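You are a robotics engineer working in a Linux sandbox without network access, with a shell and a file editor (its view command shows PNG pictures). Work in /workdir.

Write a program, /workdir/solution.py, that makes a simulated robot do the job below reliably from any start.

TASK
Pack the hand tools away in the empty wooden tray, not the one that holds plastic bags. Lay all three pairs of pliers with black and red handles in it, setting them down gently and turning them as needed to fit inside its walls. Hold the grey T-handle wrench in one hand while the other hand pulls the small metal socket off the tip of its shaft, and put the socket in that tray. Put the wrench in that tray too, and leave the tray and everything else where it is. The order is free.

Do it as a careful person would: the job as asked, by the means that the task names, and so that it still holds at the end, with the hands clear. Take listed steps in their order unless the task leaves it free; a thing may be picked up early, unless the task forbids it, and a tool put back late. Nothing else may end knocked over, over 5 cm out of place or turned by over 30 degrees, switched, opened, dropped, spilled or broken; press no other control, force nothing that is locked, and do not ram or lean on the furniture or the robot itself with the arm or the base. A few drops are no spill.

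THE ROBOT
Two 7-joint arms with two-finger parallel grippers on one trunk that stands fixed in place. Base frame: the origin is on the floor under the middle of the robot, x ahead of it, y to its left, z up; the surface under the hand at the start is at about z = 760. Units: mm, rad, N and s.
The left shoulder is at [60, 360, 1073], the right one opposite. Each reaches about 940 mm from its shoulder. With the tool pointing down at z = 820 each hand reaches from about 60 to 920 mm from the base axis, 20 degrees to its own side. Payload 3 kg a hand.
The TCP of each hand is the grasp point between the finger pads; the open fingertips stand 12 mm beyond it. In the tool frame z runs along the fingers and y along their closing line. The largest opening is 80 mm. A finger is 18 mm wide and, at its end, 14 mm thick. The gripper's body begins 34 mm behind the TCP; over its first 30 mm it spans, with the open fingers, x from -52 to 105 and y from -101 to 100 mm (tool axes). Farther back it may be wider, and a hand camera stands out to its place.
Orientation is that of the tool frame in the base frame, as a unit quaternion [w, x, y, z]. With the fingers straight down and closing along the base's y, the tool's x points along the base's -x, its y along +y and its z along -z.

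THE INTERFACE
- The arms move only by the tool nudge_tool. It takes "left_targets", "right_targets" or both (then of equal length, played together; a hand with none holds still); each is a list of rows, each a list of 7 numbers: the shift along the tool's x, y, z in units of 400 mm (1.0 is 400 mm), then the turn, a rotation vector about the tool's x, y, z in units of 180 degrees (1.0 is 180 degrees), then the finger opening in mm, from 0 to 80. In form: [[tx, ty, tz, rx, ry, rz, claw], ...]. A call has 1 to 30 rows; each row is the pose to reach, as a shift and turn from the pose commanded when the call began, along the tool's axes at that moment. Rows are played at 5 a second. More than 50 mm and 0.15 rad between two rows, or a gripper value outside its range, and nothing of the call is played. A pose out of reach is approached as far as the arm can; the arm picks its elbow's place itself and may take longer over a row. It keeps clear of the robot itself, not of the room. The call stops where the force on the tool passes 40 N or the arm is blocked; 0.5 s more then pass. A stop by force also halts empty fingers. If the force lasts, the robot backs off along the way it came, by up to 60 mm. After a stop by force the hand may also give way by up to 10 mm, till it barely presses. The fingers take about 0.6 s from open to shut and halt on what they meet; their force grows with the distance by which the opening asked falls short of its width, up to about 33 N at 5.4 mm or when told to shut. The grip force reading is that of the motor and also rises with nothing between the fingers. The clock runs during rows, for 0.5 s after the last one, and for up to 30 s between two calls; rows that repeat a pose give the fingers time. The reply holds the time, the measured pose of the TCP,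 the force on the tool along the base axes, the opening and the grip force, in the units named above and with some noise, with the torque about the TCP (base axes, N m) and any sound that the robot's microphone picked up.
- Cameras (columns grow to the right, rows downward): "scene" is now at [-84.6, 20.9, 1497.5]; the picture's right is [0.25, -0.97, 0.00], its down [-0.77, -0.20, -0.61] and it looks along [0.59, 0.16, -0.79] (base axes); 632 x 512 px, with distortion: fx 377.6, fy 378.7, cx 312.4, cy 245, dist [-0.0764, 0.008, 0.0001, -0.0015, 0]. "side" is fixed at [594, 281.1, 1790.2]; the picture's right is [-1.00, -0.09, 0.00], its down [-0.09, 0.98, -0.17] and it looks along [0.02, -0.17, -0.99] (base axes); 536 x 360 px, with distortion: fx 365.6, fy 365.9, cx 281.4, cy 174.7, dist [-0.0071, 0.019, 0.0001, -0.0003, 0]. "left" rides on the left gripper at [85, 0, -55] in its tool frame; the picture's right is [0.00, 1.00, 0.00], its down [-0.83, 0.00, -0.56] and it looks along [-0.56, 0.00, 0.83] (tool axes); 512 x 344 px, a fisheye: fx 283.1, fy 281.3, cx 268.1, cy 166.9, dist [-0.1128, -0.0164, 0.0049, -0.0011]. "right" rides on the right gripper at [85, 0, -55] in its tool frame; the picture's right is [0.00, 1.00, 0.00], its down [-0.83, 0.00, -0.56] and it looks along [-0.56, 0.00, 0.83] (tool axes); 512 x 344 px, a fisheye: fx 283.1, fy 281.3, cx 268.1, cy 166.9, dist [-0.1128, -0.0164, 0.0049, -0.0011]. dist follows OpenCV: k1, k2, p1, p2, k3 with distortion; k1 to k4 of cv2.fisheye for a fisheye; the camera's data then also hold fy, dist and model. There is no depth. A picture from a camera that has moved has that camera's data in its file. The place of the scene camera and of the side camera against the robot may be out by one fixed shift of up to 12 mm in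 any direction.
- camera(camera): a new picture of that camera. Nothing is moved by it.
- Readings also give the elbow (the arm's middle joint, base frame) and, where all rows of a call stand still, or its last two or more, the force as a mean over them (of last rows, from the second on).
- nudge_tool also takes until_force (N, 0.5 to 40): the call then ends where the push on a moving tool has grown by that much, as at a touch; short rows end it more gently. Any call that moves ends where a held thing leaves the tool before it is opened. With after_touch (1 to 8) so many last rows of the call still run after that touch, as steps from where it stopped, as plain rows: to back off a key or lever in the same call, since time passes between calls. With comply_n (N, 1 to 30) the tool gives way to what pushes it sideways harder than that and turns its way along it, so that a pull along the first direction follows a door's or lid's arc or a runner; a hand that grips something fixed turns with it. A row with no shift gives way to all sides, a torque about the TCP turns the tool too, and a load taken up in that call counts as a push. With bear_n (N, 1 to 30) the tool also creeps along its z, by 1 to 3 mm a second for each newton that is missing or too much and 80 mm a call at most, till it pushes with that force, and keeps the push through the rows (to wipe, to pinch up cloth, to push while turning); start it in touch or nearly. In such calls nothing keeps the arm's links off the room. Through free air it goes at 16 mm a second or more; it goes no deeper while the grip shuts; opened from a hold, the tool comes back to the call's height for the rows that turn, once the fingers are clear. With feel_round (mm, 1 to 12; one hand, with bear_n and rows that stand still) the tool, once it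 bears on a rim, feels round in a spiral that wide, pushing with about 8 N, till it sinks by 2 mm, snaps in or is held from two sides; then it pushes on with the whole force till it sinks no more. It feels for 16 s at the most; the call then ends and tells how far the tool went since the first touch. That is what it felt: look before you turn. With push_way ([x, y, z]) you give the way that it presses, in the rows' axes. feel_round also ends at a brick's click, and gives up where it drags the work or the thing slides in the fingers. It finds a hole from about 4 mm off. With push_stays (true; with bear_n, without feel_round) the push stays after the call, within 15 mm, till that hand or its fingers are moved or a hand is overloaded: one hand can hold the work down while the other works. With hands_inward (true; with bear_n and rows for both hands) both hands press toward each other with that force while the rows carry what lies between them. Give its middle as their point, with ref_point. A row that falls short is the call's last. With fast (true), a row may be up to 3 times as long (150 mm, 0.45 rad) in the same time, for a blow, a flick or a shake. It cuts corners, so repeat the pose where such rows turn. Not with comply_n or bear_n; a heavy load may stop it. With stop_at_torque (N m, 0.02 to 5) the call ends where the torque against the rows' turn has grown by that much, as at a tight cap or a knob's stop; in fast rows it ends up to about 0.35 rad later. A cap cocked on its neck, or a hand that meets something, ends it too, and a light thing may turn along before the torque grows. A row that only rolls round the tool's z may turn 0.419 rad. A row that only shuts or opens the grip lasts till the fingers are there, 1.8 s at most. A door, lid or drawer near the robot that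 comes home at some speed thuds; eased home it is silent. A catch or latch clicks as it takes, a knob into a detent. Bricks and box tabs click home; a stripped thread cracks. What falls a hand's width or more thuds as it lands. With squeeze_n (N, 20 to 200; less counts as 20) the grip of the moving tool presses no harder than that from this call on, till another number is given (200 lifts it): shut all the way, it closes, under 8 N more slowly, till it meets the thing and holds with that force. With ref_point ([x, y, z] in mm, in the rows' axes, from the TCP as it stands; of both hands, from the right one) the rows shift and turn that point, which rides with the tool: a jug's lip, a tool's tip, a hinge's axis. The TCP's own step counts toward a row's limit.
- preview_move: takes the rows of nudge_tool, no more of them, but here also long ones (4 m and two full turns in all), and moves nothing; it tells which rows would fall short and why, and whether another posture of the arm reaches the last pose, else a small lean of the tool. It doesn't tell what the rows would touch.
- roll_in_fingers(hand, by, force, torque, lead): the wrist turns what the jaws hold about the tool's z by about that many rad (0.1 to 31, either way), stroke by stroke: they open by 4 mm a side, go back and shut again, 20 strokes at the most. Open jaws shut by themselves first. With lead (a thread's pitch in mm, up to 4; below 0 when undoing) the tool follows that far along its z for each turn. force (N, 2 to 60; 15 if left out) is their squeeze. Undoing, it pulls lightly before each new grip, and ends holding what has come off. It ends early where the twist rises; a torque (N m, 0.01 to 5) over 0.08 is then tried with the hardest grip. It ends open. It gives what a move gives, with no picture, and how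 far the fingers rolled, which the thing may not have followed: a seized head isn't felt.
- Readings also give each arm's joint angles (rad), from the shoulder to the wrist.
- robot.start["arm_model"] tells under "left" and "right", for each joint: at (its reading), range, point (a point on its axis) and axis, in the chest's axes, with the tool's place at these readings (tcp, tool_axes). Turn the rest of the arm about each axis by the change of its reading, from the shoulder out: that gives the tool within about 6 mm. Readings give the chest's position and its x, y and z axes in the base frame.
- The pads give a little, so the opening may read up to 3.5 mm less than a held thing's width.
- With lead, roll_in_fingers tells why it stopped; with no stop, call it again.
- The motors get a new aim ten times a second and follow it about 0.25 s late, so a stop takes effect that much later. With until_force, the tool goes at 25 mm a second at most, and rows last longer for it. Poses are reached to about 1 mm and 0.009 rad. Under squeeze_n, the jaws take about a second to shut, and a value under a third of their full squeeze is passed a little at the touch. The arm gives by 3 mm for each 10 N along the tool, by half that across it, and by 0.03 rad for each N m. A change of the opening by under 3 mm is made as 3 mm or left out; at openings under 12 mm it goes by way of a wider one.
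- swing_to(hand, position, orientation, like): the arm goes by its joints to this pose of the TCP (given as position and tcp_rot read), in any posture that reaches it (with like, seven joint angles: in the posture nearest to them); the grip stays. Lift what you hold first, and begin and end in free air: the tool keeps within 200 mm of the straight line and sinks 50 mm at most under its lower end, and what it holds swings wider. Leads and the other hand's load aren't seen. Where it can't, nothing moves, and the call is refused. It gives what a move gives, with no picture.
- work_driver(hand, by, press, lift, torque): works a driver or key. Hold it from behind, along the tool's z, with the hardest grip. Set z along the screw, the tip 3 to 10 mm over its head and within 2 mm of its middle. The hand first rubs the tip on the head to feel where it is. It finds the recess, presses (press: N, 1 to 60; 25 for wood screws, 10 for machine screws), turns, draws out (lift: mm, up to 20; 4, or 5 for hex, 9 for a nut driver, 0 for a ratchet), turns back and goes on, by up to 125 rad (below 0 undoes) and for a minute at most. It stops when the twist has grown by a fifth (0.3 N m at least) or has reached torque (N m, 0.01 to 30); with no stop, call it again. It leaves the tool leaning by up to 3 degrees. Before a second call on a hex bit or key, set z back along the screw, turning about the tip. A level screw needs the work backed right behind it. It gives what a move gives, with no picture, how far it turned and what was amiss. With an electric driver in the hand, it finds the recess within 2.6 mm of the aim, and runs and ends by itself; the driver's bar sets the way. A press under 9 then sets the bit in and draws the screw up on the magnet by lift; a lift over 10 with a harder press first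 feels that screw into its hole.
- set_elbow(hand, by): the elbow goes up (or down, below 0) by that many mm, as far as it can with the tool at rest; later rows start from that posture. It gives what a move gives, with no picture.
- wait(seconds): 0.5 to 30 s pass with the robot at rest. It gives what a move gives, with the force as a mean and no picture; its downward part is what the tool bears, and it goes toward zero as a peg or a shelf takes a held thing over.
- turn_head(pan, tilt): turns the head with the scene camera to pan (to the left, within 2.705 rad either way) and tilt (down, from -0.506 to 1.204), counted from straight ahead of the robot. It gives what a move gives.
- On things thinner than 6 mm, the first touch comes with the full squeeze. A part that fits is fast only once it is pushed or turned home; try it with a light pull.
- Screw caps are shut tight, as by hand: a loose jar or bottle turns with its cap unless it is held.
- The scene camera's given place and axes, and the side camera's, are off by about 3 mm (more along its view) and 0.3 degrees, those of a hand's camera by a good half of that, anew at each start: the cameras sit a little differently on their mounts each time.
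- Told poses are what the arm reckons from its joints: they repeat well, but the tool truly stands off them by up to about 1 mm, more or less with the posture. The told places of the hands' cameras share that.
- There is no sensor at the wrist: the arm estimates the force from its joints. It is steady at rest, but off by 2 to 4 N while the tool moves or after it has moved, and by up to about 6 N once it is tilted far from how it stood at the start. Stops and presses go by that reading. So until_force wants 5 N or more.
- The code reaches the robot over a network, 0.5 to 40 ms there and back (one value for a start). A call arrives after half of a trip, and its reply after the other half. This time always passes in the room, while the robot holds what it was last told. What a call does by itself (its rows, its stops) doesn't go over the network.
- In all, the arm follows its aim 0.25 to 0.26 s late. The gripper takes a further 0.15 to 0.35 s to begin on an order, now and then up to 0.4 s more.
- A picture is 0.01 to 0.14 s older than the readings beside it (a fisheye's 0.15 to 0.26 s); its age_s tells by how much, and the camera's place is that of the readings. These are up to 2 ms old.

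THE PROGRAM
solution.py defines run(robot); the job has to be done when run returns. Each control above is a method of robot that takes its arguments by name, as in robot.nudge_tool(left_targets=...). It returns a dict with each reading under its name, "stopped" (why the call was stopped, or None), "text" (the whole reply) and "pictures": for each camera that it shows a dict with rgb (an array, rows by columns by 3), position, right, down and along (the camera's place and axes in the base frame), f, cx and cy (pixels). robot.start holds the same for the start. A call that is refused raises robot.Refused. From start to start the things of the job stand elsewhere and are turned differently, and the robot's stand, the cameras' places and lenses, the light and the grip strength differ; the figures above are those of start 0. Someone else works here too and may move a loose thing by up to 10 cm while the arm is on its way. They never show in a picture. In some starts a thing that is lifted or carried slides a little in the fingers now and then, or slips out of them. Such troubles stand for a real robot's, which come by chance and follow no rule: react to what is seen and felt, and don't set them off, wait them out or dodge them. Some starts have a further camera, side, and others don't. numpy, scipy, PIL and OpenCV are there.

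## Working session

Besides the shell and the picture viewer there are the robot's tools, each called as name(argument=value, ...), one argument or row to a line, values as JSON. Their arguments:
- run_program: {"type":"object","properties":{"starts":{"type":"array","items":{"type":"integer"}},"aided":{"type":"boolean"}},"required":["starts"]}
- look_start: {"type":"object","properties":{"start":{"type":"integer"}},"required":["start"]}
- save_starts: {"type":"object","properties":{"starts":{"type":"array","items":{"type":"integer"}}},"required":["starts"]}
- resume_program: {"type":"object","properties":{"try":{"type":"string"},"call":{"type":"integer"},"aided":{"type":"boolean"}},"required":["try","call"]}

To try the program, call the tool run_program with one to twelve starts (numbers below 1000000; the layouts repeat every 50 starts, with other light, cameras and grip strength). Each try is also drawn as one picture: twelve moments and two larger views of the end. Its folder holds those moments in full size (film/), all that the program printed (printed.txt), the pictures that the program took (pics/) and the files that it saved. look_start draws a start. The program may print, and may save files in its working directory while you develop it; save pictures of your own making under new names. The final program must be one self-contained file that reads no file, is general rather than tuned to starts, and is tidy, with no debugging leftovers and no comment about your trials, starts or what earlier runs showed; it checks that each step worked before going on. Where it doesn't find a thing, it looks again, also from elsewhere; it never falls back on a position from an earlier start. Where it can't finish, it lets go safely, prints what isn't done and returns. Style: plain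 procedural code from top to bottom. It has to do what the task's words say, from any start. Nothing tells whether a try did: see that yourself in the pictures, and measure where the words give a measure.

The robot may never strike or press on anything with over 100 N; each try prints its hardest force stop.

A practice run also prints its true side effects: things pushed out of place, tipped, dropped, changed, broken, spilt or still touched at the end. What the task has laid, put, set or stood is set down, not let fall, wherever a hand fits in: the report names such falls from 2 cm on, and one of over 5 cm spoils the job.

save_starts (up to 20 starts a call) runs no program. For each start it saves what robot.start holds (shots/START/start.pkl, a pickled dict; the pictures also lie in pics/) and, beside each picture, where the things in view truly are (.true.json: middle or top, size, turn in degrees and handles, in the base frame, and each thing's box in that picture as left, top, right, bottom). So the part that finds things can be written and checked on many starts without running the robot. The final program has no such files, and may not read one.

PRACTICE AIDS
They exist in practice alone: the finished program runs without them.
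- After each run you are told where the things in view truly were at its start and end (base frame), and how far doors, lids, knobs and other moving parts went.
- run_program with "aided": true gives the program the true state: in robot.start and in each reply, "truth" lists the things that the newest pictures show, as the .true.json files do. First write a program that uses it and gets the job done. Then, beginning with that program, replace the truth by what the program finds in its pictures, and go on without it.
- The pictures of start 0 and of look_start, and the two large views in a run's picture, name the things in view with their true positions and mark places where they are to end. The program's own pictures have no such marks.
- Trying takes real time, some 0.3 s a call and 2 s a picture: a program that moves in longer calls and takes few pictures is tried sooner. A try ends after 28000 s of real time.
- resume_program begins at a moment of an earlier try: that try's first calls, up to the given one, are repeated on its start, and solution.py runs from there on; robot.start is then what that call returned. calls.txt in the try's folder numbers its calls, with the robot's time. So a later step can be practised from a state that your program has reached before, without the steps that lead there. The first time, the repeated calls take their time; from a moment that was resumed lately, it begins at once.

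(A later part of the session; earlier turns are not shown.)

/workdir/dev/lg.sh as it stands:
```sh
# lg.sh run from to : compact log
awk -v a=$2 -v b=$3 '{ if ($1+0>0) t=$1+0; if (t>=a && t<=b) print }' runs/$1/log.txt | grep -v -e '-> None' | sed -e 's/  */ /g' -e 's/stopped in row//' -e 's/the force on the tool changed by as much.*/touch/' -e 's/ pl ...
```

run_program(
  starts=[14,17,18,21],
  aided=true,
)

```text
start 14: the program ran to its end; ended at 493 s after 309 calls; force stops 0; side effects: pliers long was dropped, not set down; long-nose pliers was let fall 5 cm into its place; picture: runs/014_start14/film.png
truly, at the start (base frame, mm): long-nose pliers middle [694.0, -90.0, 782.0], turned -5.0 degrees; large wooden tray top [664.0, 239.0, 764.0], turned -166.0 degrees; flat-nose pliers middle [695.0, -79.0, 767.0], turned 0.0 degrees; small end pliers middle [657.0, -124.0, 767.0], turned 11.0 degrees; t-handle wrench middle [611.0, -17.0, 772.0], turned -80.0 degrees; large wooden tray middle [664.0, 239.0, 785.0], turned -166.0 degrees; buffing pad middle [460.0, 230.0, 775.0], turned -80.0 degrees; wax tin lid middle [340.0, 220.0, 780.0], turned -90.0 degrees; fretboard balm tin lid middle [460.0, 120.0, 780.0], turned -90.0 degrees; wax tin middle [340.0, 220.0, 771.0], turned -90.0 degrees; neck volume shaft middle [366.0, -207.0, 815.0], turned to 0.0 degrees (shut 0.0, open 300.0); bridge volume shaft middle [363.0, -168.0, 813.0], turned to 0.0 degrees (shut 0.0, open 300.0); fretboard balm tin middle [460.0, 120.0, 771.0], turned -90.0 degrees; small end pliers handle middle [648.0, -112.0, 767.0], turned to 0.0 degrees (shut 0.0, open 32.0); electric guitar middle [435.0, -507.0, 812.0], turned -118.0 degrees; pickup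 switch middle [346.0, -234.0, 821.0], turned to -0.0 degrees (shut -20.0, open 20.0)
truly, at the end (base frame, mm): long-nose pliers middle [636.0, 313.0, 771.0], turned -61.0 degrees; large wooden tray top [664.0, 239.0, 764.0], turned -166.0 degrees; flat-nose pliers middle [675.0, 264.0, 771.0], turned -91.0 degrees; small end pliers middle [637.0, 191.0, 771.0], turned -46.0 degrees; t-handle wrench middle [672.0, 199.0, 774.0], turned -150.0 degrees; large wooden tray middle [664.0, 239.0, 785.0], turned -166.0 degrees; parts box lid middle [360.0, -620.0, 805.0], turned to -0.0 degrees (shut 0.0, open 170.0); parts box clip middle [316.0, -579.0, 782.0], turned to -0.0 degrees (shut 0.0, open 80.0); parts box middle [358.0, -618.0, 773.0], turned -133.0 degrees; electric guitar middle [435.0, -507.0, 812.0], turned -118.0 degrees; pickup switch middle [346.0, -234.0, 821.0], turned to -0.0 degrees (shut -20.0, open 20.0); neck volume shaft middle [366.0, -207.0, 815.0], turned to 0.0 degrees (shut 0.0, open 300.0); neck tone shaft middle [324.0, -209.0, 815.0], turned to 0.0 degrees (shut 0.0, open 300.0); wax tin lid middle [340.0, 220.0, 780.0], turned -90.0 degrees; buffing pad middle [460.0, 230.0, 775.0], turned -80.0 degrees; wax tin middle [340.0, 220.0, 771.0], turned -90.0 degrees
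truly, parts that move: neck volume shaft turns from 0 (shut) to 300 (open) degrees: 0 at the start, 0 to 0 on the way, 0 at the end; bridge volume shaft turns from 0 (shut) to 300 (open) degrees: 0 at the start, 0 to 0 on the way, 0 at the end; small end pliers handle turns from 0 (shut) to 32 (open) degrees: 0 at the start, 0 to 0 on the way, 0 at the end; pickup switch turns from -20 (shut) to 20 (open) degrees: -0 at the start, -0 to -0 on the way, -0 at the end; long-nose pliers handle turns from 0 (shut) to 32 (open) degrees: -0 at the start, -0 to -0 on the way, 0 at the end; flat-nose pliers handle turns from 0 (shut) to 32 (open) degrees: 0 at the start, 0 to 0 on the way, 0 at the end; bridge tone shaft turns from 0 (shut) to 300 (open) degrees: 0 at the start, 0 to 0 on the way, 0 at the end; parts box lid turns from 0 (shut) to 170 (open) degrees: -0 at the start, -0 to -0 on the way, -0 at the end
The long-nose pliers slipped out of the left hand.
The wrench slipped out of the right hand.
The socket slipped out of the left hand.
The wrench slipped out of the left hand.
All tools are in the tray.

start 17: the program ran to its end; ended at 450 s after 284 calls; force stops 0; side effects: pliers flat was dropped, not set down; flat-nose pliers was let fall 6 cm into its place; picture: runs/014_start17/film.png
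truly, at the start (base frame, mm): long-nose pliers middle [744.0, -40.0, 782.0], turned -5.0 degrees; large wooden tray top [779.0, 374.0, 764.0], turned 68.0 degrees; flat-nose pliers middle [745.0, -29.0, 767.0], turned 0.0 degrees; small end pliers middle [707.0, -74.0, 767.0], turned 11.0 degrees; t-handle wrench middle [661.0, 33.0, 772.0], turned -80.0 degrees; large wooden tray middle [779.0, 374.0, 785.0], turned 68.0 degrees; buffing pad middle [510.0, 280.0, 775.0], turned -80.0 degrees; fretboard balm tin lid middle [510.0, 170.0, 780.0], turned -90.0 degrees; wax tin lid middle [390.0, 270.0, 780.0], turned -90.0 degrees; fretboard balm tin middle [510.0, 170.0, 771.0], turned -90.0 degrees; wax tin middle [390.0, 270.0, 771.0], turned -90.0 degrees; waxing pad middle [380.0, 170.0, 775.0], turned -80.0 degrees; neck volume shaft middle [416.0, -157.0, 815.0], turned to 0.0 degrees (shut 0.0, open 300.0); bridge volume shaft middle [413.0, -118.0, 813.0], turned to 0.0 degrees (shut 0.0, open 300.0); electric guitar middle [485.0, -457.0, 812.0], turned -118.0 degrees; pickup switch middle [396.0, -184.0, 821.0], turned to -0.0 degrees (shut -20.0, open 20.0)
truly, at the end (base frame, mm): long-nose pliers middle [706.0, 404.0, 771.0], turned 69.0 degrees; large wooden tray top [779.0, 373.0, 764.0], turned 68.0 degrees; flat-nose pliers middle [783.0, 325.0, 771.0], turned -34.0 degrees; small end pliers middle [747.0, 401.0, 771.0], turned -7.0 degrees; t-handle wrench middle [827.0, 390.0, 774.0], turned -126.0 degrees; large wooden tray middle [779.0, 373.0, 785.0], turned 68.0 degrees; parts box lid middle [410.0, -570.0, 805.0], turned to -0.0 degrees (shut 0.0, open 170.0); parts box clip middle [366.0, -529.0, 782.0], turned to -0.0 degrees (shut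 0.0, open 80.0); parts box middle [408.0, -568.0, 773.0], turned -133.0 degrees; wax tin lid middle [390.0, 270.0, 780.0], turned -90.0 degrees; wax tin middle [390.0, 270.0, 771.0], turned -90.0 degrees; buffing pad middle [510.0, 280.0, 775.0], turned -80.0 degrees; electric guitar middle [485.0, -457.0, 812.0], turned -118.0 degrees; pickup switch middle [396.0, -184.0, 821.0], turned to -0.0 degrees (shut -20.0, open 20.0); foam neck rest middle [532.0, -720.0, 786.0], turned -86.0 degrees; neck tone shaft middle [374.0, -159.0, 815.0], turned to 0.0 degrees (shut 0.0, open 300.0)
truly, parts that move: neck volume shaft turns from 0 (shut) to 300 (open) degrees: 0 at the start, 0 to 0 on the way, 0 at the end; bridge volume shaft turns from 0 (shut) to 300 (open) degrees: 0 at the start, 0 to 0 on the way, 0 at the end; pickup switch turns from -20 (shut) to 20 (open) degrees: -0 at the start, -0 to -0 on the way, -0 at the end; small end pliers handle turns from 0 (shut) to 32 (open) degrees: 0 at the start, 0 to 0 on the way, 0 at the end; long-nose pliers handle turns from 0 (shut) to 32 (open) degrees: -0 at the start, -0 to 0.4 on the way, 0.3 at the end; neck tone shaft turns from 0 (shut) to 300 (open) degrees: 0 at the start, 0 to 0 on the way, 0 at the end; bridge tone shaft turns from 0 (shut) to 300 (open) degrees: 0 at the start, 0 to 0 on the way, 0 at the end; flat-nose pliers handle turns from 0 (shut) to 32 (open) degrees: 0 at the start, 0 to 0.3 on the way, 0.3 at the end
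The flat-nose pliers slipped out of the left hand.
The small pliers slipped out of the left hand.
The small pliers slipped out of the left hand.
The wrench slipped out of the right hand.
The socket slipped out of the left hand.
The socket slipped out of the left hand.
The wrench slipped out of the left hand.
All tools are in the tray.

start 18: the program ran to its end; ended at 379 s after 238 calls; force stops 0; side effects: none; picture: runs/014_start18/film.png
truly, at the start (base frame, mm): long-nose pliers middle [644.0, -140.0, 782.0], turned -5.0 degrees; large wooden tray top [654.0, 222.0, 764.0], turned 61.0 degrees; flat-nose pliers middle [645.0, -129.0, 767.0], turned 0.0 degrees; small end pliers middle [607.0, -174.0, 767.0], turned 11.0 degrees; t-handle wrench middle [561.0, -67.0, 772.0], turned -80.0 degrees; large wooden tray middle [654.0, 222.0, 785.0], turned 61.0 degrees; buffing pad middle [410.0, 180.0, 775.0], turned -80.0 degrees; fretboard balm tin lid middle [410.0, 70.0, 780.0], turned -90.0 degrees; fretboard balm tin middle [410.0, 70.0, 771.0], turned -90.0 degrees; wax tin lid middle [290.0, 170.0, 780.0], turned -90.0 degrees; long-nose pliers handle middle [627.0, -113.0, 782.0], turned to -0.0 degrees (shut 0.0, open 32.0); small end pliers handle middle [598.0, -162.0, 767.0], turned to 0.0 degrees (shut 0.0, open 32.0); empty plastic bag middle [703.0, -217.0, 764.0], its own corners [[737.0, -113.0, 766.0], [613.0, -274.0, 766.0], [676.0, -320.0, 760.0], [795.0, -168.0, 769.0]], 91% lying open; wax tin middle [290.0, 170.0, 771.0], turned -90.0 degrees; bottle cap middle [861.0, -449.0, 864.0], turned -90.0 degrees; drill direction switch middle [747.0, -530.0, 928.0], slid to -4.0 (shut -4.0, open 4.0)
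truly, at the end (base frame, mm): long-nose pliers middle [744.0, 173.0, 771.0], turned -119.0 degrees; large wooden tray top [654.0, 222.0, 764.0], turned 61.0 degrees; flat-nose pliers middle [637.0, 197.0, 771.0], turned -14.0 degrees; small end pliers middle [636.0, 278.0, 771.0], turned -179.0 degrees; t-handle wrench middle [616.0, 255.0, 774.0], turned 75.0 degrees; large wooden tray middle [654.0, 222.0, 785.0], turned 61.0 degrees; electric guitar middle [385.0, -557.0, 812.0], turned -118.0 degrees; pickup switch middle [296.0, -284.0, 821.0], turned to -0.0 degrees (shut -20.0, open 20.0); parts box lid middle [310.0, -670.0, 805.0], turned to -0.0 degrees (shut 0.0, open 170.0); parts box clip middle [266.0, -629.0, 782.0], turned to -0.0 degrees (shut 0.0, open 80.0); neck volume shaft middle [316.0, -257.0, 815.0], turned to 0.0 degrees (shut 0.0, open 300.0); neck tone shaft middle [274.0, -259.0, 815.0], turned to 0.0 degrees (shut 0.0, open 300.0); parts box middle [308.0, -668.0, 773.0], turned -133.0 degrees; bridge volume shaft middle [313.0, -218.0, 813.0], turned to 0.0 degrees (shut 0.0, open 300.0); bridge tone shaft middle [272.0, -217.0, 813.0], turned to 0.0 degrees (shut 0.0, open 300.0); steel rule middle [629.0, -404.0, 760.0], turned -117.0 degrees
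truly, parts that move: long-nose pliers handle turns from 0 (shut) to 32 (open) degrees: -0 at the start, -0 to 0.4 on the way, 0 at the end; small end pliers handle turns from 0 (shut) to 32 (open) degrees: 0 at the start, 0 to 0 on the way, 0 at the end; drill direction switch slides from -4 (shut) to 4 (open) mm: -4 at the start, -4 to -4 on the way, -4 at the end; flat-nose pliers handle turns from 0 (shut) to 32 (open) degrees: 0 at the start, 0 to 0 on the way, 0 at the end; drill clutch ring turns from 0 (shut) to 180 (open) degrees: 0 at the start, 0 to 0 on the way, 0 at the end; bridge volume shaft turns from 0 (shut) to 300 (open) degrees: 0 at the start, 0 to 0 on the way, 0 at the end; parts box lid turns from 0 (shut) to 170 (open) degrees: -0 at the start, -0 to -0 on the way, -0 at the end; parts box clip turns from 0 (shut) to 80 (open) degrees: -0 at the start, -0 to -0 on the way, -0 at the end
The long-nose pliers slipped out of the left hand.
The socket slipped out of the left hand.
All tools are in the tray.

start 21: the program ran to its end; ended at 642 s after 374 calls; force stops 0; side effects: pliers long was dropped, not set down; long-nose pliers was let fall 8 cm into its place; picture: runs/014_start21/film.png
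truly, at the start (base frame, mm): long-nose pliers middle [694.0, -140.0, 782.0], turned -5.0 degrees; large wooden tray top [694.0, 224.0, 764.0], turned 158.0 degrees; flat-nose pliers middle [695.0, -129.0, 767.0], turned 0.0 degrees; small end pliers middle [657.0, -174.0, 767.0], turned 11.0 degrees; t-handle wrench middle [611.0, -67.0, 772.0], turned -80.0 degrees; large wooden tray middle [694.0, 224.0, 785.0], turned 158.0 degrees; bridge volume shaft middle [363.0, -218.0, 813.0], turned to 0.0 degrees (shut 0.0, open 300.0); neck volume shaft middle [366.0, -257.0, 815.0], turned to 0.0 degrees (shut 0.0, open 300.0); pickup switch middle [346.0, -284.0, 821.0], turned to -0.0 degrees (shut -20.0, open 20.0); nut socket middle [501.0, -88.0, 769.0], turned -80.0 degrees; bridge tone shaft middle [322.0, -217.0, 813.0], turned to 0.0 degrees (shut 0.0, open 300.0); buffing pad middle [460.0, 180.0, 775.0], turned -80.0 degrees; neck tone shaft middle [324.0, -259.0, 815.0], turned to 0.0 degrees (shut 0.0, open 300.0); fretboard balm tin lid middle [460.0, 70.0, 780.0], turned -90.0 degrees; small end pliers handle middle [648.0, -162.0, 767.0], turned to 0.0 degrees (shut 0.0, open 32.0); electric guitar middle [435.0, -557.0, 812.0], turned -118.0 degrees
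truly, at the end (base frame, mm): long-nose pliers middle [719.0, 278.0, 771.0], turned -80.0 degrees; large wooden tray top [694.0, 224.0, 764.0], turned 158.0 degrees; flat-nose pliers middle [744.0, 288.0, 771.0], turned -107.0 degrees; small end pliers middle [657.0, 226.0, 771.0], turned -81.0 degrees; t-handle wrench middle [695.0, 183.0, 774.0], turned 128.0 degrees; large wooden tray middle [694.0, 224.0, 785.0], turned 158.0 degrees; electric guitar middle [435.0, -557.0, 812.0], turned -118.0 degrees; pickup switch middle [346.0, -284.0, 821.0], turned to -0.0 degrees (shut -20.0, open 20.0); parts box lid middle [360.0, -670.0, 805.0], turned to -0.0 degrees (shut 0.0, open 170.0); parts box clip middle [316.0, -629.0, 782.0], turned to -0.0 degrees (shut 0.0, open 80.0); neck volume shaft middle [366.0, -257.0, 815.0], turned to 0.0 degrees (shut 0.0, open 300.0); neck tone shaft middle [324.0, -259.0, 815.0], turned to 0.0 degrees (shut 0.0, open 300.0); parts box middle [358.0, -668.0, 773.0], turned -133.0 degrees; bridge volume shaft middle [363.0, -218.0, 813.0], turned to 0.0 degrees (shut 0.0, open 300.0); bridge tone shaft middle [322.0, -217.0, 813.0], turned to 0.0 degrees (shut 0.0, open 300.0); wax tin lid middle [340.0, 170.0, 780.0], turned -90.0 degrees
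truly, parts that move: bridge volume shaft turns from 0 (shut) to 300 (open) degrees: 0 at the start, 0 to 0 on the way, 0 at the end; neck volume shaft turns from 0 (shut) to 300 (open) degrees: 0 at the start, 0 to 0 on the way, 0 at the end; pickup switch turns from -20 (shut) to 20 (open) degrees: -0 at the start, -0 to -0 on the way, -0 at the end; bridge tone shaft turns from 0 (shut) to 300 (open) degrees: 0 at the start, 0 to 0 on the way, 0 at the end; neck tone shaft turns from 0 (shut) to 300 (open) degrees: 0 at the start, 0 to 0 on the way, 0 at the end; small end pliers handle turns from 0 (shut) to 32 (open) degrees: 0 at the start, 0 to 0 on the way, 0 at the end; long-nose pliers handle turns from 0 (shut) to 32 (open) degrees: -0 at the start, -0 to 0.2 on the way, 0.1 at the end; flat-nose pliers handle turns from 0 (shut) to 32 (open) degrees: 0 at the start, 0 to 0.1 on the way, 0 at the end
The long-nose pliers slipped out of the left hand.
The long-nose pliers slipped out of the left hand.
The long-nose pliers slipped out of the left hand.
The long-nose pliers slipped out of the left hand.
The long-nose pliers slipped out of the left hand.
The long-nose pliers slipped out of the left hand.
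The long-nose pliers slipped out of the left hand.
The flat-nose pliers slipped out of the right hand.
The small pliers slipped out of the left hand.
The wrench slipped out of the right hand.
The socket slipped out of the left hand.
All tools are in the tray.
```

```bash
cd /workdir && for s in 14 17; do t=$(grep -m1 DROP runs/014_start$s/log.txt | awk '{print int($1)}'); sh dev/lg.sh 014_start$s $t $((t+26)) | head -14; echo; done; grep -e '> ' -e 'left the tool' -e 'gap 0\.' runs/014_start21/log.txt | grep -v -e '->' | sed 's/  */ /g; s/pliers//' | cut -c1-100 | head -34
```

```text
 44.9 > DROP left long-nose [639 289 857.5|-61 -0 0]
 48.4 nudge left [639 289 857.5|-61 -0 0] F [-0.6, 0.5, 0.4] gap 0.0 17.7 
 48.4 > lay_on_table left
 52.3 find [10, 11] missing [] 
 long-n 0.77 [629 271 771.4|292 0 0 0] err [1.4 -2.4 0.4] y-0 p0 r0 o0
 52.3 > grasp left long-nose [629 271 771.4|292 0 0 0] (2 0 0 7.50)
 56.5 fit long-n [12] 0.90 [629 271 771.4|292 0 0 0] -> [628 270 771.4|292 0 0 0] err [0.4 -2.7 0.4] y-0 p0 r0 o0
 63.2 feel_down left [629 268 778.9|292 0 -0] -> 0.40
 64.3 nudge left [630 268 779.3|-68 -0 -0] F [-1.3, -0.5, -0.3] gap 15.6 22.1 
 64.3 grasp -> True
 66.4 fit long-n [13] 0.93 [628 270 850.0|-68 -0 -0 0] -> [627 270 850.0|-69 -0 -0 0] err [-0.0 -3.0 -0.0] y-0 p-0 r-0 o0
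 66.4 > lay_in_tray 
 66.4 plan_tray long-nose -> [634 292 0.0|299 0 -0] cpu 2.3
 70.0 fit long-n [14] 0.95 [633 293 849.9|-62 0 0 0] -> [632 294 849.9|-62 -1 0 0] err [0.5 -2.2 -0.1] y0 p-1 r0 o0

 84.7 > DROP left flat-nose [814 311 856.9|-36 -0 -0]
 88.3 nudge left [814 311 856.9|-36 -0 -0] F [1.4, -1.8, 0.3] gap 0.0 33.7 
 88.3 > lay_on_table left
 91.8 find [17, 18] missing [] 
 long-n 0.90 [702 422 771.4|68 0 0 2] err [2.0 1.3 0.4] y-1 p0 r0 o2 
 flat-n 0.84 [814 317 771.4|328 0 0 0] err [0.9 -0.1 0.4] y-0 p0 r0 o-0
 91.8 > grasp left flat-nose [814 317 771.4|328 0 0 0] (2 0 -0.30 7.50)
 95.7 fit flat-n [19] 0.94 [814 317 771.4|328 0 0 0] -> [814 316 771.4|327 0 0 1] err [1.0 -0.6 0.4] y-1 p0 r0 o1
 100.3 nudge left [816 317 793.2|-50 0 -0] F [-0.2, 0.4, -0.6] gap 33.0 0.0  15 (left hand): touch
 101.6 nudge left [816 317 792.4|-50 0 -0] F [0.2, -0.1, -0.5] gap 33.0 0.1  3 (left hand): touch
 101.6 feel_down left [816 315 778.9|310 0 -0] -> 13.50
 101.6 grasp -> False
 107.2 find [20, 21] missing [] 
 long-n 0.89 [702 422 771.4|69 0 0 1] err [2.1 2.3 0.4] y-0 p0 r0 o0 

 0.0 > survey (long-nose  flat-nose pliers small pliers wrench) 660
 20.0 > pack long-nose 
 32.0 > grasp right long-nose  [710 -127 782.4|356 0 0 1] (2 0 0 7.50)
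 46.7 > lay_on_table right
 68.7 > grasp left long-nose  [597 -7 767.4|1 0 0 1] (2 0 0 7.50)
 82.6 > lay_in_tray 
 87.3 nudge left [714 245 858.0|-30 -0 -0] F [0.8, -1.8, 0.1] gap 0.0 27.7 stopped in row 9 (left ha
 87.3 > lay_on_table left
 90.2 > grasp left long-nose  [699 152 771.4|297 0 0 1] (2 0 0 7.50)
 104.2 > lay_in_tray 
 108.4 > DROP left long-nose  [730 276 858.3|-96 0 0]
 111.8 nudge left [730 276 858.4|-97 0 0] F [1.3, -1.3, 1.0] gap 0.0 32.0 
 111.8 > lay_on_table left
 116.7 > grasp left long-nose  [731 281 771.4|263 0 0 1] (2 0 0 7.50)
 132.1 > lay_in_tray 
 141.6 nudge left [638 148 813.0|158 -0 -0] F [1.7, -0.6, 1.8] gap 0.0 27.9 stopped in row 14 (left 
 145.5 nudge left [638 148 785.6|158 0 0] F [0.9, -0.5, 1.1] gap 0.0 28.0 stopped in row 5 (left han
 145.5 > lay_on_table left
 155.7 > grasp left long-nose  [636 171 771.4|195 0 0 1] (2 0 0 7.50)
 171.7 nudge left [634 168 821.9|-164 -0 -0] F [0.2, -0.1, -1.9] gap 0.0 30.8 stopped in row 4 (left
 179.7 > grasp left long-nose  [637 172 771.4|196 0 0 0] (2 0 0 7.50)
 195.8 nudge left [634 168 819.4|-164 0 0] F [1.1, -0.9, -0.9] gap 0.0 30.9 stopped in row 4 (left h
 203.8 > grasp left long-nose  [636 171 771.4|196 0 0 1] (2 0 0 7.50)
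 220.6 > lay_in_tray 
 226.6 nudge left [711 263 858.6|-67 -0 -0] F [-0.4, -1.5, -0.5] gap 0.0 28.4 stopped in row 15 (lef
 226.6 > lay_on_table left
 230.5 > grasp left long-nose  [700 259 771.4|276 0 0 0] (2 0 0 7.50)
 244.5 nudge left [701 254 819.4|-85 -0 0] F [1.0, -0.9, -0.8] gap 0.0 30.4 stopped in row 4 (left h
 244.5 > pack flat-nose 
 256.0 > grasp right flat-nose  [725 -119 767.4|-0 0 0 0] (2 0 0 7.50)
 270.5 nudge right [727 -121 833.2|-0 0 -0] F [-0.1, 2.7, -0.6] gap 0.0 31.8 stopped in row 5 (right
 287.3 > grasp right flat-nose  [730 -122 767.4|0 0 0 1] (2 0 0 7.50)
 302.6 > lay_on_table right
 324.9 > grasp left flat-nose  [618 2 767.4|0 0 0 0] (2 0 0 7.50)
```

```bash
cd /workdir; ls; ls runs | tail -30; wc -l dev/*.py
```

```text
dev
pics
runs
shots
solution.py
start0
008_start16
008_start46
009_start0
010_start1
010_start15
010_start2
010_start3
010_start36
010_start38
011_start11
011_start19
011_start20
011_start22
011_start4
011_start5
011_start6
011_start8
012_start19
013_start10
013_start12
013_start13
013_start19
013_start3
013_start40
013_start41
013_start9
014_start14
014_start17
014_start18
014_start21
   470 dev/a_see.py
    33 dev/avg.py
   673 dev/b_act.py
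    40 dev/base.py
    84 dev/c_dev.py
    24 dev/d_inject.py
     5 dev/ed.py
    51 dev/geo.py
  1143 dev/good_013.py
    10 dev/inhand.py
    16 dev/list.py
   282 dev/p1.py
    32 dev/retest.py
    13 dev/show.py
    22 dev/sock.py
    17 dev/sock2.py
    18 dev/sock3.py
    45 dev/sock4.py
    16 dev/sock5.py
    14 dev/sock6.py
    20 dev/summ.py
    10 dev/t2.py
    29 dev/tl.py
    42 dev/tp.py
    16 dev/tplan.py
    11 dev/tt.py
  3136 total
```

```bash
cd /workdir; cat dev/b_act.py | head -420
```

```text
# ---------------------------------------------------------------- arms
# A tool pose is [x, y, z, yaw, lean x, lean y]: the fingers point down, close
# across the yaw and may lean a little outward to reach farther.

def other_hand(hand):
    return "right" if hand == "left" else "left"


def from_shoulder(hand, points):
    """Level distance and bearing of points from the hand's shoulder."""
    x, y = (np.asarray(points)[..., :2] - [60, 360 * SIDE[hand]]).T
    return np.hypot(x, y), np.arctan2(y, x)


def lean_needed(hand, points):
    return np.maximum(from_shoulder(hand, points)[0] - REACH, 0) / REACH_PER_LEAN


def wrist_middle(hand, points):
    """The yaw at which the last joint stands in the middle of its range."""
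    return from_shoulder(hand, points)[1] - SIDE[hand] * np.pi / 4


def reaches(hand, points, yaw):
    return (lean_needed(hand, points) <= MAX_LEAN) & (np.abs(wrap(yaw - wrist_middle(hand, points))) < WRIST_RANGE)


def tool_at(hand, point, yaw):
    lean = lean_needed(hand, point) * heading(from_shoulder(hand, point)[1])
    return np.array([*point[:3], yaw, *lean[:2]])


def at_height(tool, z):
    return np.array([*tool[:2], z, *tool[3:]])


def tool_axes(tool):
    return (Rotation.from_rotvec([tool[5], -tool[4], 0]) * Rotation.from_euler("ZY", [tool[3], np.pi])).as_matrix()


def tool_frame(job, hand):
    w, x, y, z = job["reading"][hand + "_tcp_rot"]
    return np.array(job["reading"][hand + "_position"], float), Rotation.from_quat([x, y, z, w]).as_matrix()


def tool_pose(job, hand):
    tcp, rot = tool_frame(job, hand)
    return np.array([*tcp, np.arctan2(-rot[1, 0], -rot[0, 0]), *rot[:2, 2]])


def finger_gap(job, hand):
    return job["reading"][hand + "_finger_gap"]


def nudge(job, hand, rows, **options):
    """Plays rows of shift and turn with the hand's present opening; False if the call was stopped."""
    rows = [[float(value) for value in (*row, job["opening"][hand])] for row in rows]
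    job["reading"] = job["robot"].nudge_tool(**{hand + "_targets": rows}, **options)
    for side, held in job["held"].items():
        if held and finger_gap(job, side) < 4:
            print(f"The {held['name']} slipped out of the {side} hand.")
            job["known"][held["name"]] = held_pose(job, side)
            job["held"][side] = None
    return not job["reading"]["stopped"]


def set_fingers(job, hand, opening):
    job["opening"][hand] = opening
    nudge(job, hand, [np.zeros(6)] * 2)


def move(job, hand, goal, step=35.0, **options):
    """Goes straight to a tool pose, turning the way that the wrist allows; True if it arrived."""
    start, goal = tool_pose(job, hand), np.array(goal, float)
    for tool in (start, goal):
        tool[3] = wrist_middle(hand, tool) + wrap(tool[3] - wrist_middle(hand, tool))
    count = int(max(np.linalg.norm(goal[:3] - start[:3]) / step, np.linalg.norm(goal[3:] - start[3:]) / 0.12)) + 1
    path = [*np.linspace(start, goal, count + 1)[1:], goal]
    for part in np.array_split(path, len(path) // 24 + 1):
        tcp, rot = tool_frame(job, hand)
        rows = [[*(tool[:3] - tcp) @ rot / 400, *Rotation.from_matrix(rot.T @ tool_axes(tool)).as_rotvec() / np.pi]
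                for tool in part]
        if not nudge(job, hand, rows, **options):
            return False
    return np.linalg.norm(tool_pose(job, hand)[:3] - goal[:3]) < 5


def go_up(job, hand):
    """Goes straight up till the hand and its load are above the things on the table."""
    here = tool_pose(job, hand)
    return here[2] > CARRY - 5 or move(job, hand, at_height(here, CARRY), 12)


def travel(job, hand, goal, opening=None):
    """Goes to a tool pose over the things on the table and sets the fingers on the way; True if it arrived."""
    if not go_up(job, hand):
        return False
    if opening is not None:
        job["opening"][hand] = opening
    if not move(job, hand, at_height(goal, max(goal[2], CARRY))):
        return False
    return goal[2] >= CARRY or move(job, hand, goal, 15)


def rim_in_the_way(job, tool):
    """How far a tool pose has to be raised to keep the gripper's body off the tray's rim."""
    body = tool[:3] + np.array([[x, y, -34] for x in (-25, 0, 25) for y in range(-104, 105, 13)]) @ tool_axes(tool).T
    over_wall = np.abs(wall_room(job["tray"], body) + WALL / 2) < WALL / 2 + 7
    return (RIM + 1 - body[over_wall, 2]).max(initial=0)


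def feel_down(job, hand, goal):
    """Sinks slowly to a tool pose or to the first touch; gives the height that is left."""
    lowest = at_height(goal, goal[2] + rim_in_the_way(job, goal))
    for _ in range(2):
        if tool_pose(job, hand)[2] > lowest[2] + 12:
            move(job, hand, at_height(goal, lowest[2] + 10), 3.5, until_force=7)
    if tool_pose(job, hand)[2] <= lowest[2] + 12:
        move(job, hand, lowest, 1.5, until_force=6)
    return tool_pose(job, hand)[2] - goal[2]


def park(job, hand):
    """Takes an empty hand out of the way, to its own side."""
    here, goal = tool_pose(job, hand), tool_at(hand, [380, 480 * SIDE[hand], TABLE + 260], 0.0)
    if job["held"][hand] is None and np.linalg.norm(here[:3] - goal[:3]) > 10:
        if here[2] < TABLE + 140:
            move(job, hand, at_height(here, TABLE + 140), 25)
        move(job, hand, goal, 45)


def upright(rot):
    return Rotation.from_matrix(rot) * Rotation.from_euler("y", np.pi)


def note_held(job, hand, pose):
    """Keeps a thing's pose as seen from the hand that holds it."""
    tcp, rot = tool_frame(job, hand)
    back = upright(rot).inv()
    angles = (back * Rotation.from_euler("ZYX", pose[3:6])).as_euler("ZYX")
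    job["held"][hand]["pose"] = np.array([*back.apply(pose[:3] - tcp), *angles, pose[6]])


def held_pose(job, hand):
    tcp, rot = tool_frame(job, hand)
    pose = job["held"][hand]["pose"]
    angles = (upright(rot) * Rotation.from_euler("ZYX", pose[3:6])).as_euler("ZYX")
    return np.array([*(tcp + upright(rot).apply(pose[:3])), *angles, pose[6]])


# ---------------------------------------------------------------- looking

def look(job, hand):
    picture = job["robot"].camera(camera=hand)["pictures"][hand]
    return make_view(picture, *tool_frame(job, hand), finger_gap(job, hand))


def look_twice(job, hand, point, height, yaw):
    """Two views of a point from the left and the right, with the TCP so high above it."""
    park(job, other_hand(hand))
    centre = point + heading(yaw) * (85 - 0.52 * (height + 55)) + [0, 0, height]
    distance, bearing = from_shoulder(hand, centre)
    centre -= heading(bearing) * max(distance - (REACH - 25), 0)
    sides = [centre + heading(yaw + s * np.pi / 2) * 0.3 * height for s in (1, -1)]
    views = []
    for side in sorted(sides, key=lambda side: np.linalg.norm(side - tool_pose(job, hand)[:3])):
        travel(job, hand, tool_at(hand, side, yaw), None if job["held"][hand] else 80)
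        views.append(look(job, hand))
    return views


def map_clutter(job, views):
    """Marks on the grid whatever is not known to be bare cloth, leaving out the tools."""
    bare, seen = 0, 0
    for view in views:
        for name, pose in job["known"].items():
            view = hide(view, name, pose, 4)
        cloth, covered = from_above(view, view["bare"], TABLE)
        bare, seen = bare + cloth * covered, seen + covered
    clutter = cv2.morphologyEx((bare <= 0.45 * seen).astype("u1"), cv2.MORPH_OPEN, np.ones((3, 3)))
    job["clutter"] = (clutter > 0) & (room_round(obstacles(job, TRAY)) > 12)


def find(job, expected, views):
    open_ground = cv2.dilate(job["clutter"].astype("u1"), np.ones((5, 5))) == 0
    if job["tray"] is not None:
        open_ground |= wall_room(job["tray"], GRID) > -30
    return find_things(expected, views, job["tray"], open_ground)


def survey(job, names, x=660):
    """Looks over the table with both hands for the named things and the tray."""
    views, best = [], {}
    for hand, y in (("right", -90), ("left", 290)):
        pair = look_twice(job, hand, np.array([x, y, TABLE]), 260, 0.0)
        views += pair
        expected = {name: job["known"].get(name) for name in TOOLS if name != SOCKET or SOCKET in names}
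        for name, (pose, score) in find(job, expected, pair).items():
            if name in names and score > best.get(name, 0):
                job["known"][name], best[name] = pose, score
    if job["tray"] is None:
        job["tray"] = find_empty_tray(views)
    if job["clutter"].all():
        map_clutter(job, views)
    return set(best)


def locate_tray(job):
    """Measures the tray from above where it was last seen; False if it is not there."""
    for height, turn in ((230, 0), (300, 0.7), (300, -0.7)):
        point = np.array([*job["tray"][:2], TABLE])
        views = look_twice(job, "left", point, height, from_shoulder("left", point)[1] + turn)
        if job["held"]["left"]:
            views[1] = hide(views[1], job["held"]["left"]["name"], held_pose(job, "left"), 3)
        tray = find_tray_near(job["tray"], views)
        if tray is not None:
            job["tray"] = tray
            return True
    return False


def tray_still_there(job, views):
    if share_in_view(TRAY, job["tray"], views) < 0.2:
        return True
    nearby = job["tray"] + RNG.uniform(-1, 1, (200, 7)) * [5, 5, 0, 0.02, 0, 0, 0]
    return match(TRAY, nearby, views, 3.0, 0.1).max() > 0.7 * GOOD_MATCH


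def inspect(job, hand, name, height, turn):
    """Looks where a thing was last known and updates all tools in view; True if that one was seen."""
    point = np.array([*middle_of(name, job["known"][name])[:2], TABLE])
    views = look_twice(job, hand, point, height, from_shoulder(hand, point)[1] + turn)
    expected = {other: pose for other, pose in job["known"].items()
                if other == name or share_in_view(other, pose, views) > 0.4}
    found = find(job, expected, views)
    job["known"].update({other: pose for other, (pose, score) in found.items() if other == name or score > 0.5})
    return name in found


def locate(job, hand, name):
    """Finds a thing where it was last known, then from higher up and other sides, then anywhere."""
    if name in job["known"]:
        looker = hand if lean_needed(hand, job["known"][name]) <= MAX_LEAN else nearer_hand(job["known"][name])
        for height, turn in ((140, 0), (220, 0), (150, 0.9), (150, -1.2)):
            if inspect(job, looker, name, height, turn * SIDE[looker]):
                return True
    for x in (660, 480, 820):
        if name in survey(job, [name], x) and inspect(job, nearer_hand(job["known"][name]), name, 140, 0):
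            return True
    return False


def nearer_hand(point):
    return "left" if point[1] > 0 else "right"


def check_in_hand(job, hand, view):
    """Measures how a thing lies in the fingers now; False if it is not seen there."""
    name = job["held"][hand]["name"]
    if name == SOCKET:
        return finger_gap(job, hand) < 20
    pose, score = refine(name, held_pose(job, hand), [view], 1.5, fixed=(2, 5), least=0.4)
    if score > GOOD_MATCH:
        note_held(job, hand, pose)
    return score > GOOD_MATCH


# ---------------------------------------------------------------- planning

def socket_seat(wrench):
    return np.array([*placed([[SOCKET_SEAT, 0, 0]], 0, wrench)[0, 0], *wrench[3:]])


def body_of(job, name, pose):
    """A thing's balls; the wrench has the socket on it until that is pulled."""
    if name == WRENCH and not job["socket_off"]:
        return np.vstack([balls_of(WRENCH, pose), balls_of(SOCKET, socket_seat(pose))])
    return balls_of(name, pose)


def obstacles(job, *left_out):
    """Balls of the tray and of the tools that lie about."""
    things = {**job["known"], TRAY: job["tray"]}
    return np.vstack([np.zeros((0, 4))] + [body_of(job, name, pose) for name, pose in things.items()
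                                           if name not in left_out])


def in_tray(job, name):
    balls = balls_of(name, job["known"][name])
    return (wall_room(job["tray"], balls) > 0).all() and (balls[:, 2] < RIM - 5).all()


def finger_room(tool, opening, balls):
    """The gap between the balls and the fingers as they come down open and then close."""
    x, y, z = ((balls[:, :3] - tool[:3]) @ tool_axes(tool)).T
    outer = opening / 2 + 14 + np.clip((-6 - z) * 2 / 3, 0, 14)
    beyond = np.array([np.abs(x) - 9, np.abs(y) - outer, z - 12])
    return (np.linalg.norm(np.maximum(beyond, 0), axis=0) + np.minimum(beyond.max(0), 0) - balls[:, 3]).min()


def opening_for(name, pose, tool):
    balls = balls_of(name, pose)
    x, y, _ = ((balls[:, :3] - tool[:3]) @ tool_axes(tool)).T
    return 2 * (np.abs(y) + balls[:, 3])[np.abs(x) < 9 + balls[:, 3] / 2].max() + 15


def grip_tool(hand, pose, grip):
    x, y, turn, rise = grip[:4]
    return tool_at(hand, placed([[x, y, 0]], 0, pose)[0, 0] + [0, 0, rise], pose[3] + turn)


def best_grip(job, hand, name, variety=0.0):
    """The score and the grip with the most room for the fingers; below 0 it is a doubtful one."""
    pose, others, best = job["known"][name], obstacles(job, name), (-np.inf, None)
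    for_pulling = name == WRENCH and not job["socket_off"]
    for x, y, turn, rise, preference in SHAPES[name]["grips"][:1 if for_pulling else None]:
        for flip in (0, np.pi):
            grip = (x, y, turn + flip, rise)
            tool = grip_tool(hand, pose, grip)
            opening = opening_for(name, pose, tool)
            if reaches(hand, tool, tool[3]) and opening <= 80:
                room = min(finger_room(tool, opening, others) - 2, 3 - rim_in_the_way(job, tool), 0)
                score = (9 + preference - 2 * (bool(flip) != for_pulling) + variety * RNG.normal()
                         + 2 * room - 30 * lean_needed(hand, tool))
                best = max(best, (score, grip), key=lambda item: item[0])
    return best


def room_round(balls, taken=False):
    """For each cell of the grid, the level distance to the nearest ball or taken cell."""
    free = np.ones(GRID.shape[:2], "u1") - np.uint8(taken)
    for x, y, _, radius in balls:
        col, row = np.round(([x, y] - GRID[0, 0]) / CELL)
        cv2.circle(free, (int(col), int(row)), int(round(radius / CELL)), 0, -1)
    return np.minimum(cv2.distanceTransform(free, cv2.DIST_L2, 5), 50) * CELL


def load_of(job, name):
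    """Balls of a thing and of the opened fingers, round an upright tool at the origin."""
    held = next((held for held in job["held"].values() if held and held["name"] == name), None)
    if held:
        pose, opening = held["pose"], held["opening"]
    else:
        x, y, _, rise, _ = SHAPES[name]["grips"][0]
        pose = np.array([-x, -y, -rise, 0, 0, 0, job["known"][name][6] if name in job["known"] else 0])
        opening = opening_for(name, pose, np.zeros(6))
    fingers = [[0, s * (opening / 2 + 6), 0, 10] for s in (1, -1)]
    body = balls_of(name, pose) if name == WRENCH and not held else body_of(job, name, pose)
    return np.vstack([body, fingers])


def spread_out(hand, points, yaws):
    """All reachable poses of an upright tool at these points and yaws, in the form of things' poses."""
    poses = np.zeros((len(points) * len(yaws), 7))
    poses[:, :2], poses[:, 3] = np.repeat(points, len(yaws), 0), np.tile(yaws, len(points))
    return poses[reaches(hand, poses, poses[:, 3])]


def wall_margin(tray, load, poses):
    """The gap between the tray's walls and a load, whose fingers are wider at the rim's height."""
    wide = np.vstack([load, load[-2:] + [[0, 13, 0, 2], [0, -13, 0, 2]]])
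    return (wall_room(tray, placed(wide[:, :3], 0, poses)) - wide[:, 3]).min(1)


def tray_options(job, name):
    """Every reachable way to lay a thing between the tray's walls."""
    tray, load = job["tray"], load_of(job, name)
    points = GRID[::2, ::2][wall_room(tray, GRID[::2, ::2]) > 15]
    poses = spread_out("left", points, tray[3] + np.radians(np.arange(0, 360, 15)))
    poses = poses[RNG.random(len(poses)) < 0.6]
    walls = wall_margin(tray, load, poses)
    poses, walls = poses[walls > 2], walls[walls > 2]
    centres = placed(load[:, :3], 0, poses)
    return {"poses": poses, "centres": centres, "cells": cells_of(centres), "radii": load[:, 3],
            "walls": walls, "lean": 40 * lean_needed("left", poses)}


def option_scores(option, before, after):
    """The least gap of each option; the fingers only have to miss what is laid before."""
    gaps = np.c_[np.minimum(before, after).take(option["cells"][:, :-2]), before.take(option["cells"][:, -2:])]
    gaps -= option["radii"]
    least = np.minimum(np.minimum(gaps.min(1) + 5, option["walls"]), 14)
    return least - option["lean"] + 0.03 * np.minimum(gaps, 20).mean(1)


def plan_tray(job, name):
    """A tool pose that lays the thing in the tray and leaves room for those still to come, or None."""
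    to_come = [other for other in TOOLS if other != name and not (other in job["known"] and in_tray(job, other))]
    options = [tray_options(job, other) for other in [name] + to_come]
    if not len(options[0]["poses"]):
        return None
    options = [option for option in options if len(option["poses"])]
    lying, empty, best = room_round(obstacles(job, TRAY)), room_round([]), (-np.inf, None)
    for _ in range(25):
        bodies, loads = [empty] * len(options), [empty] * len(options)
        scores, chosen = np.zeros(len(options)), {}
        corner = heading(RNG.uniform(0, 2 * np.pi))
        by_size = np.argsort([len(option["poses"]) * RNG.uniform(0.3, 1) for option in options])
        for sweep in range(3):
            for k in by_size:
                option = options[k]
                score = option_scores(option, np.min([lying] + bodies[:k], 0), np.min([empty] + loads[k + 1:], 0))
                if sweep == 0:
                    pick = np.argmax(np.minimum(score, 11) + 0.04 * option["centres"].mean(1) @ corner
                                     + 0.5 * RNG.normal(size=len(score)))
                else:
                    pick = np.argmax(score)
                balls = np.c_[option["centres"][pick], option["radii"]]
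                bodies[k], loads[k] = room_round(balls[:-2]), room_round(balls)
                scores[k], chosen[k] = score[pick], option["poses"][pick]
        best = max(best, (scores.min() + 0.1 * scores.mean(), chosen[0]), key=lambda item: item[0])
        if best[0] > 14:
            break
    return tool_at("left", best[1], best[1][3])


def avoid_place(job, point):
    job["avoided"] |= np.linalg.norm(GRID - point[:2], axis=2) < 25
```

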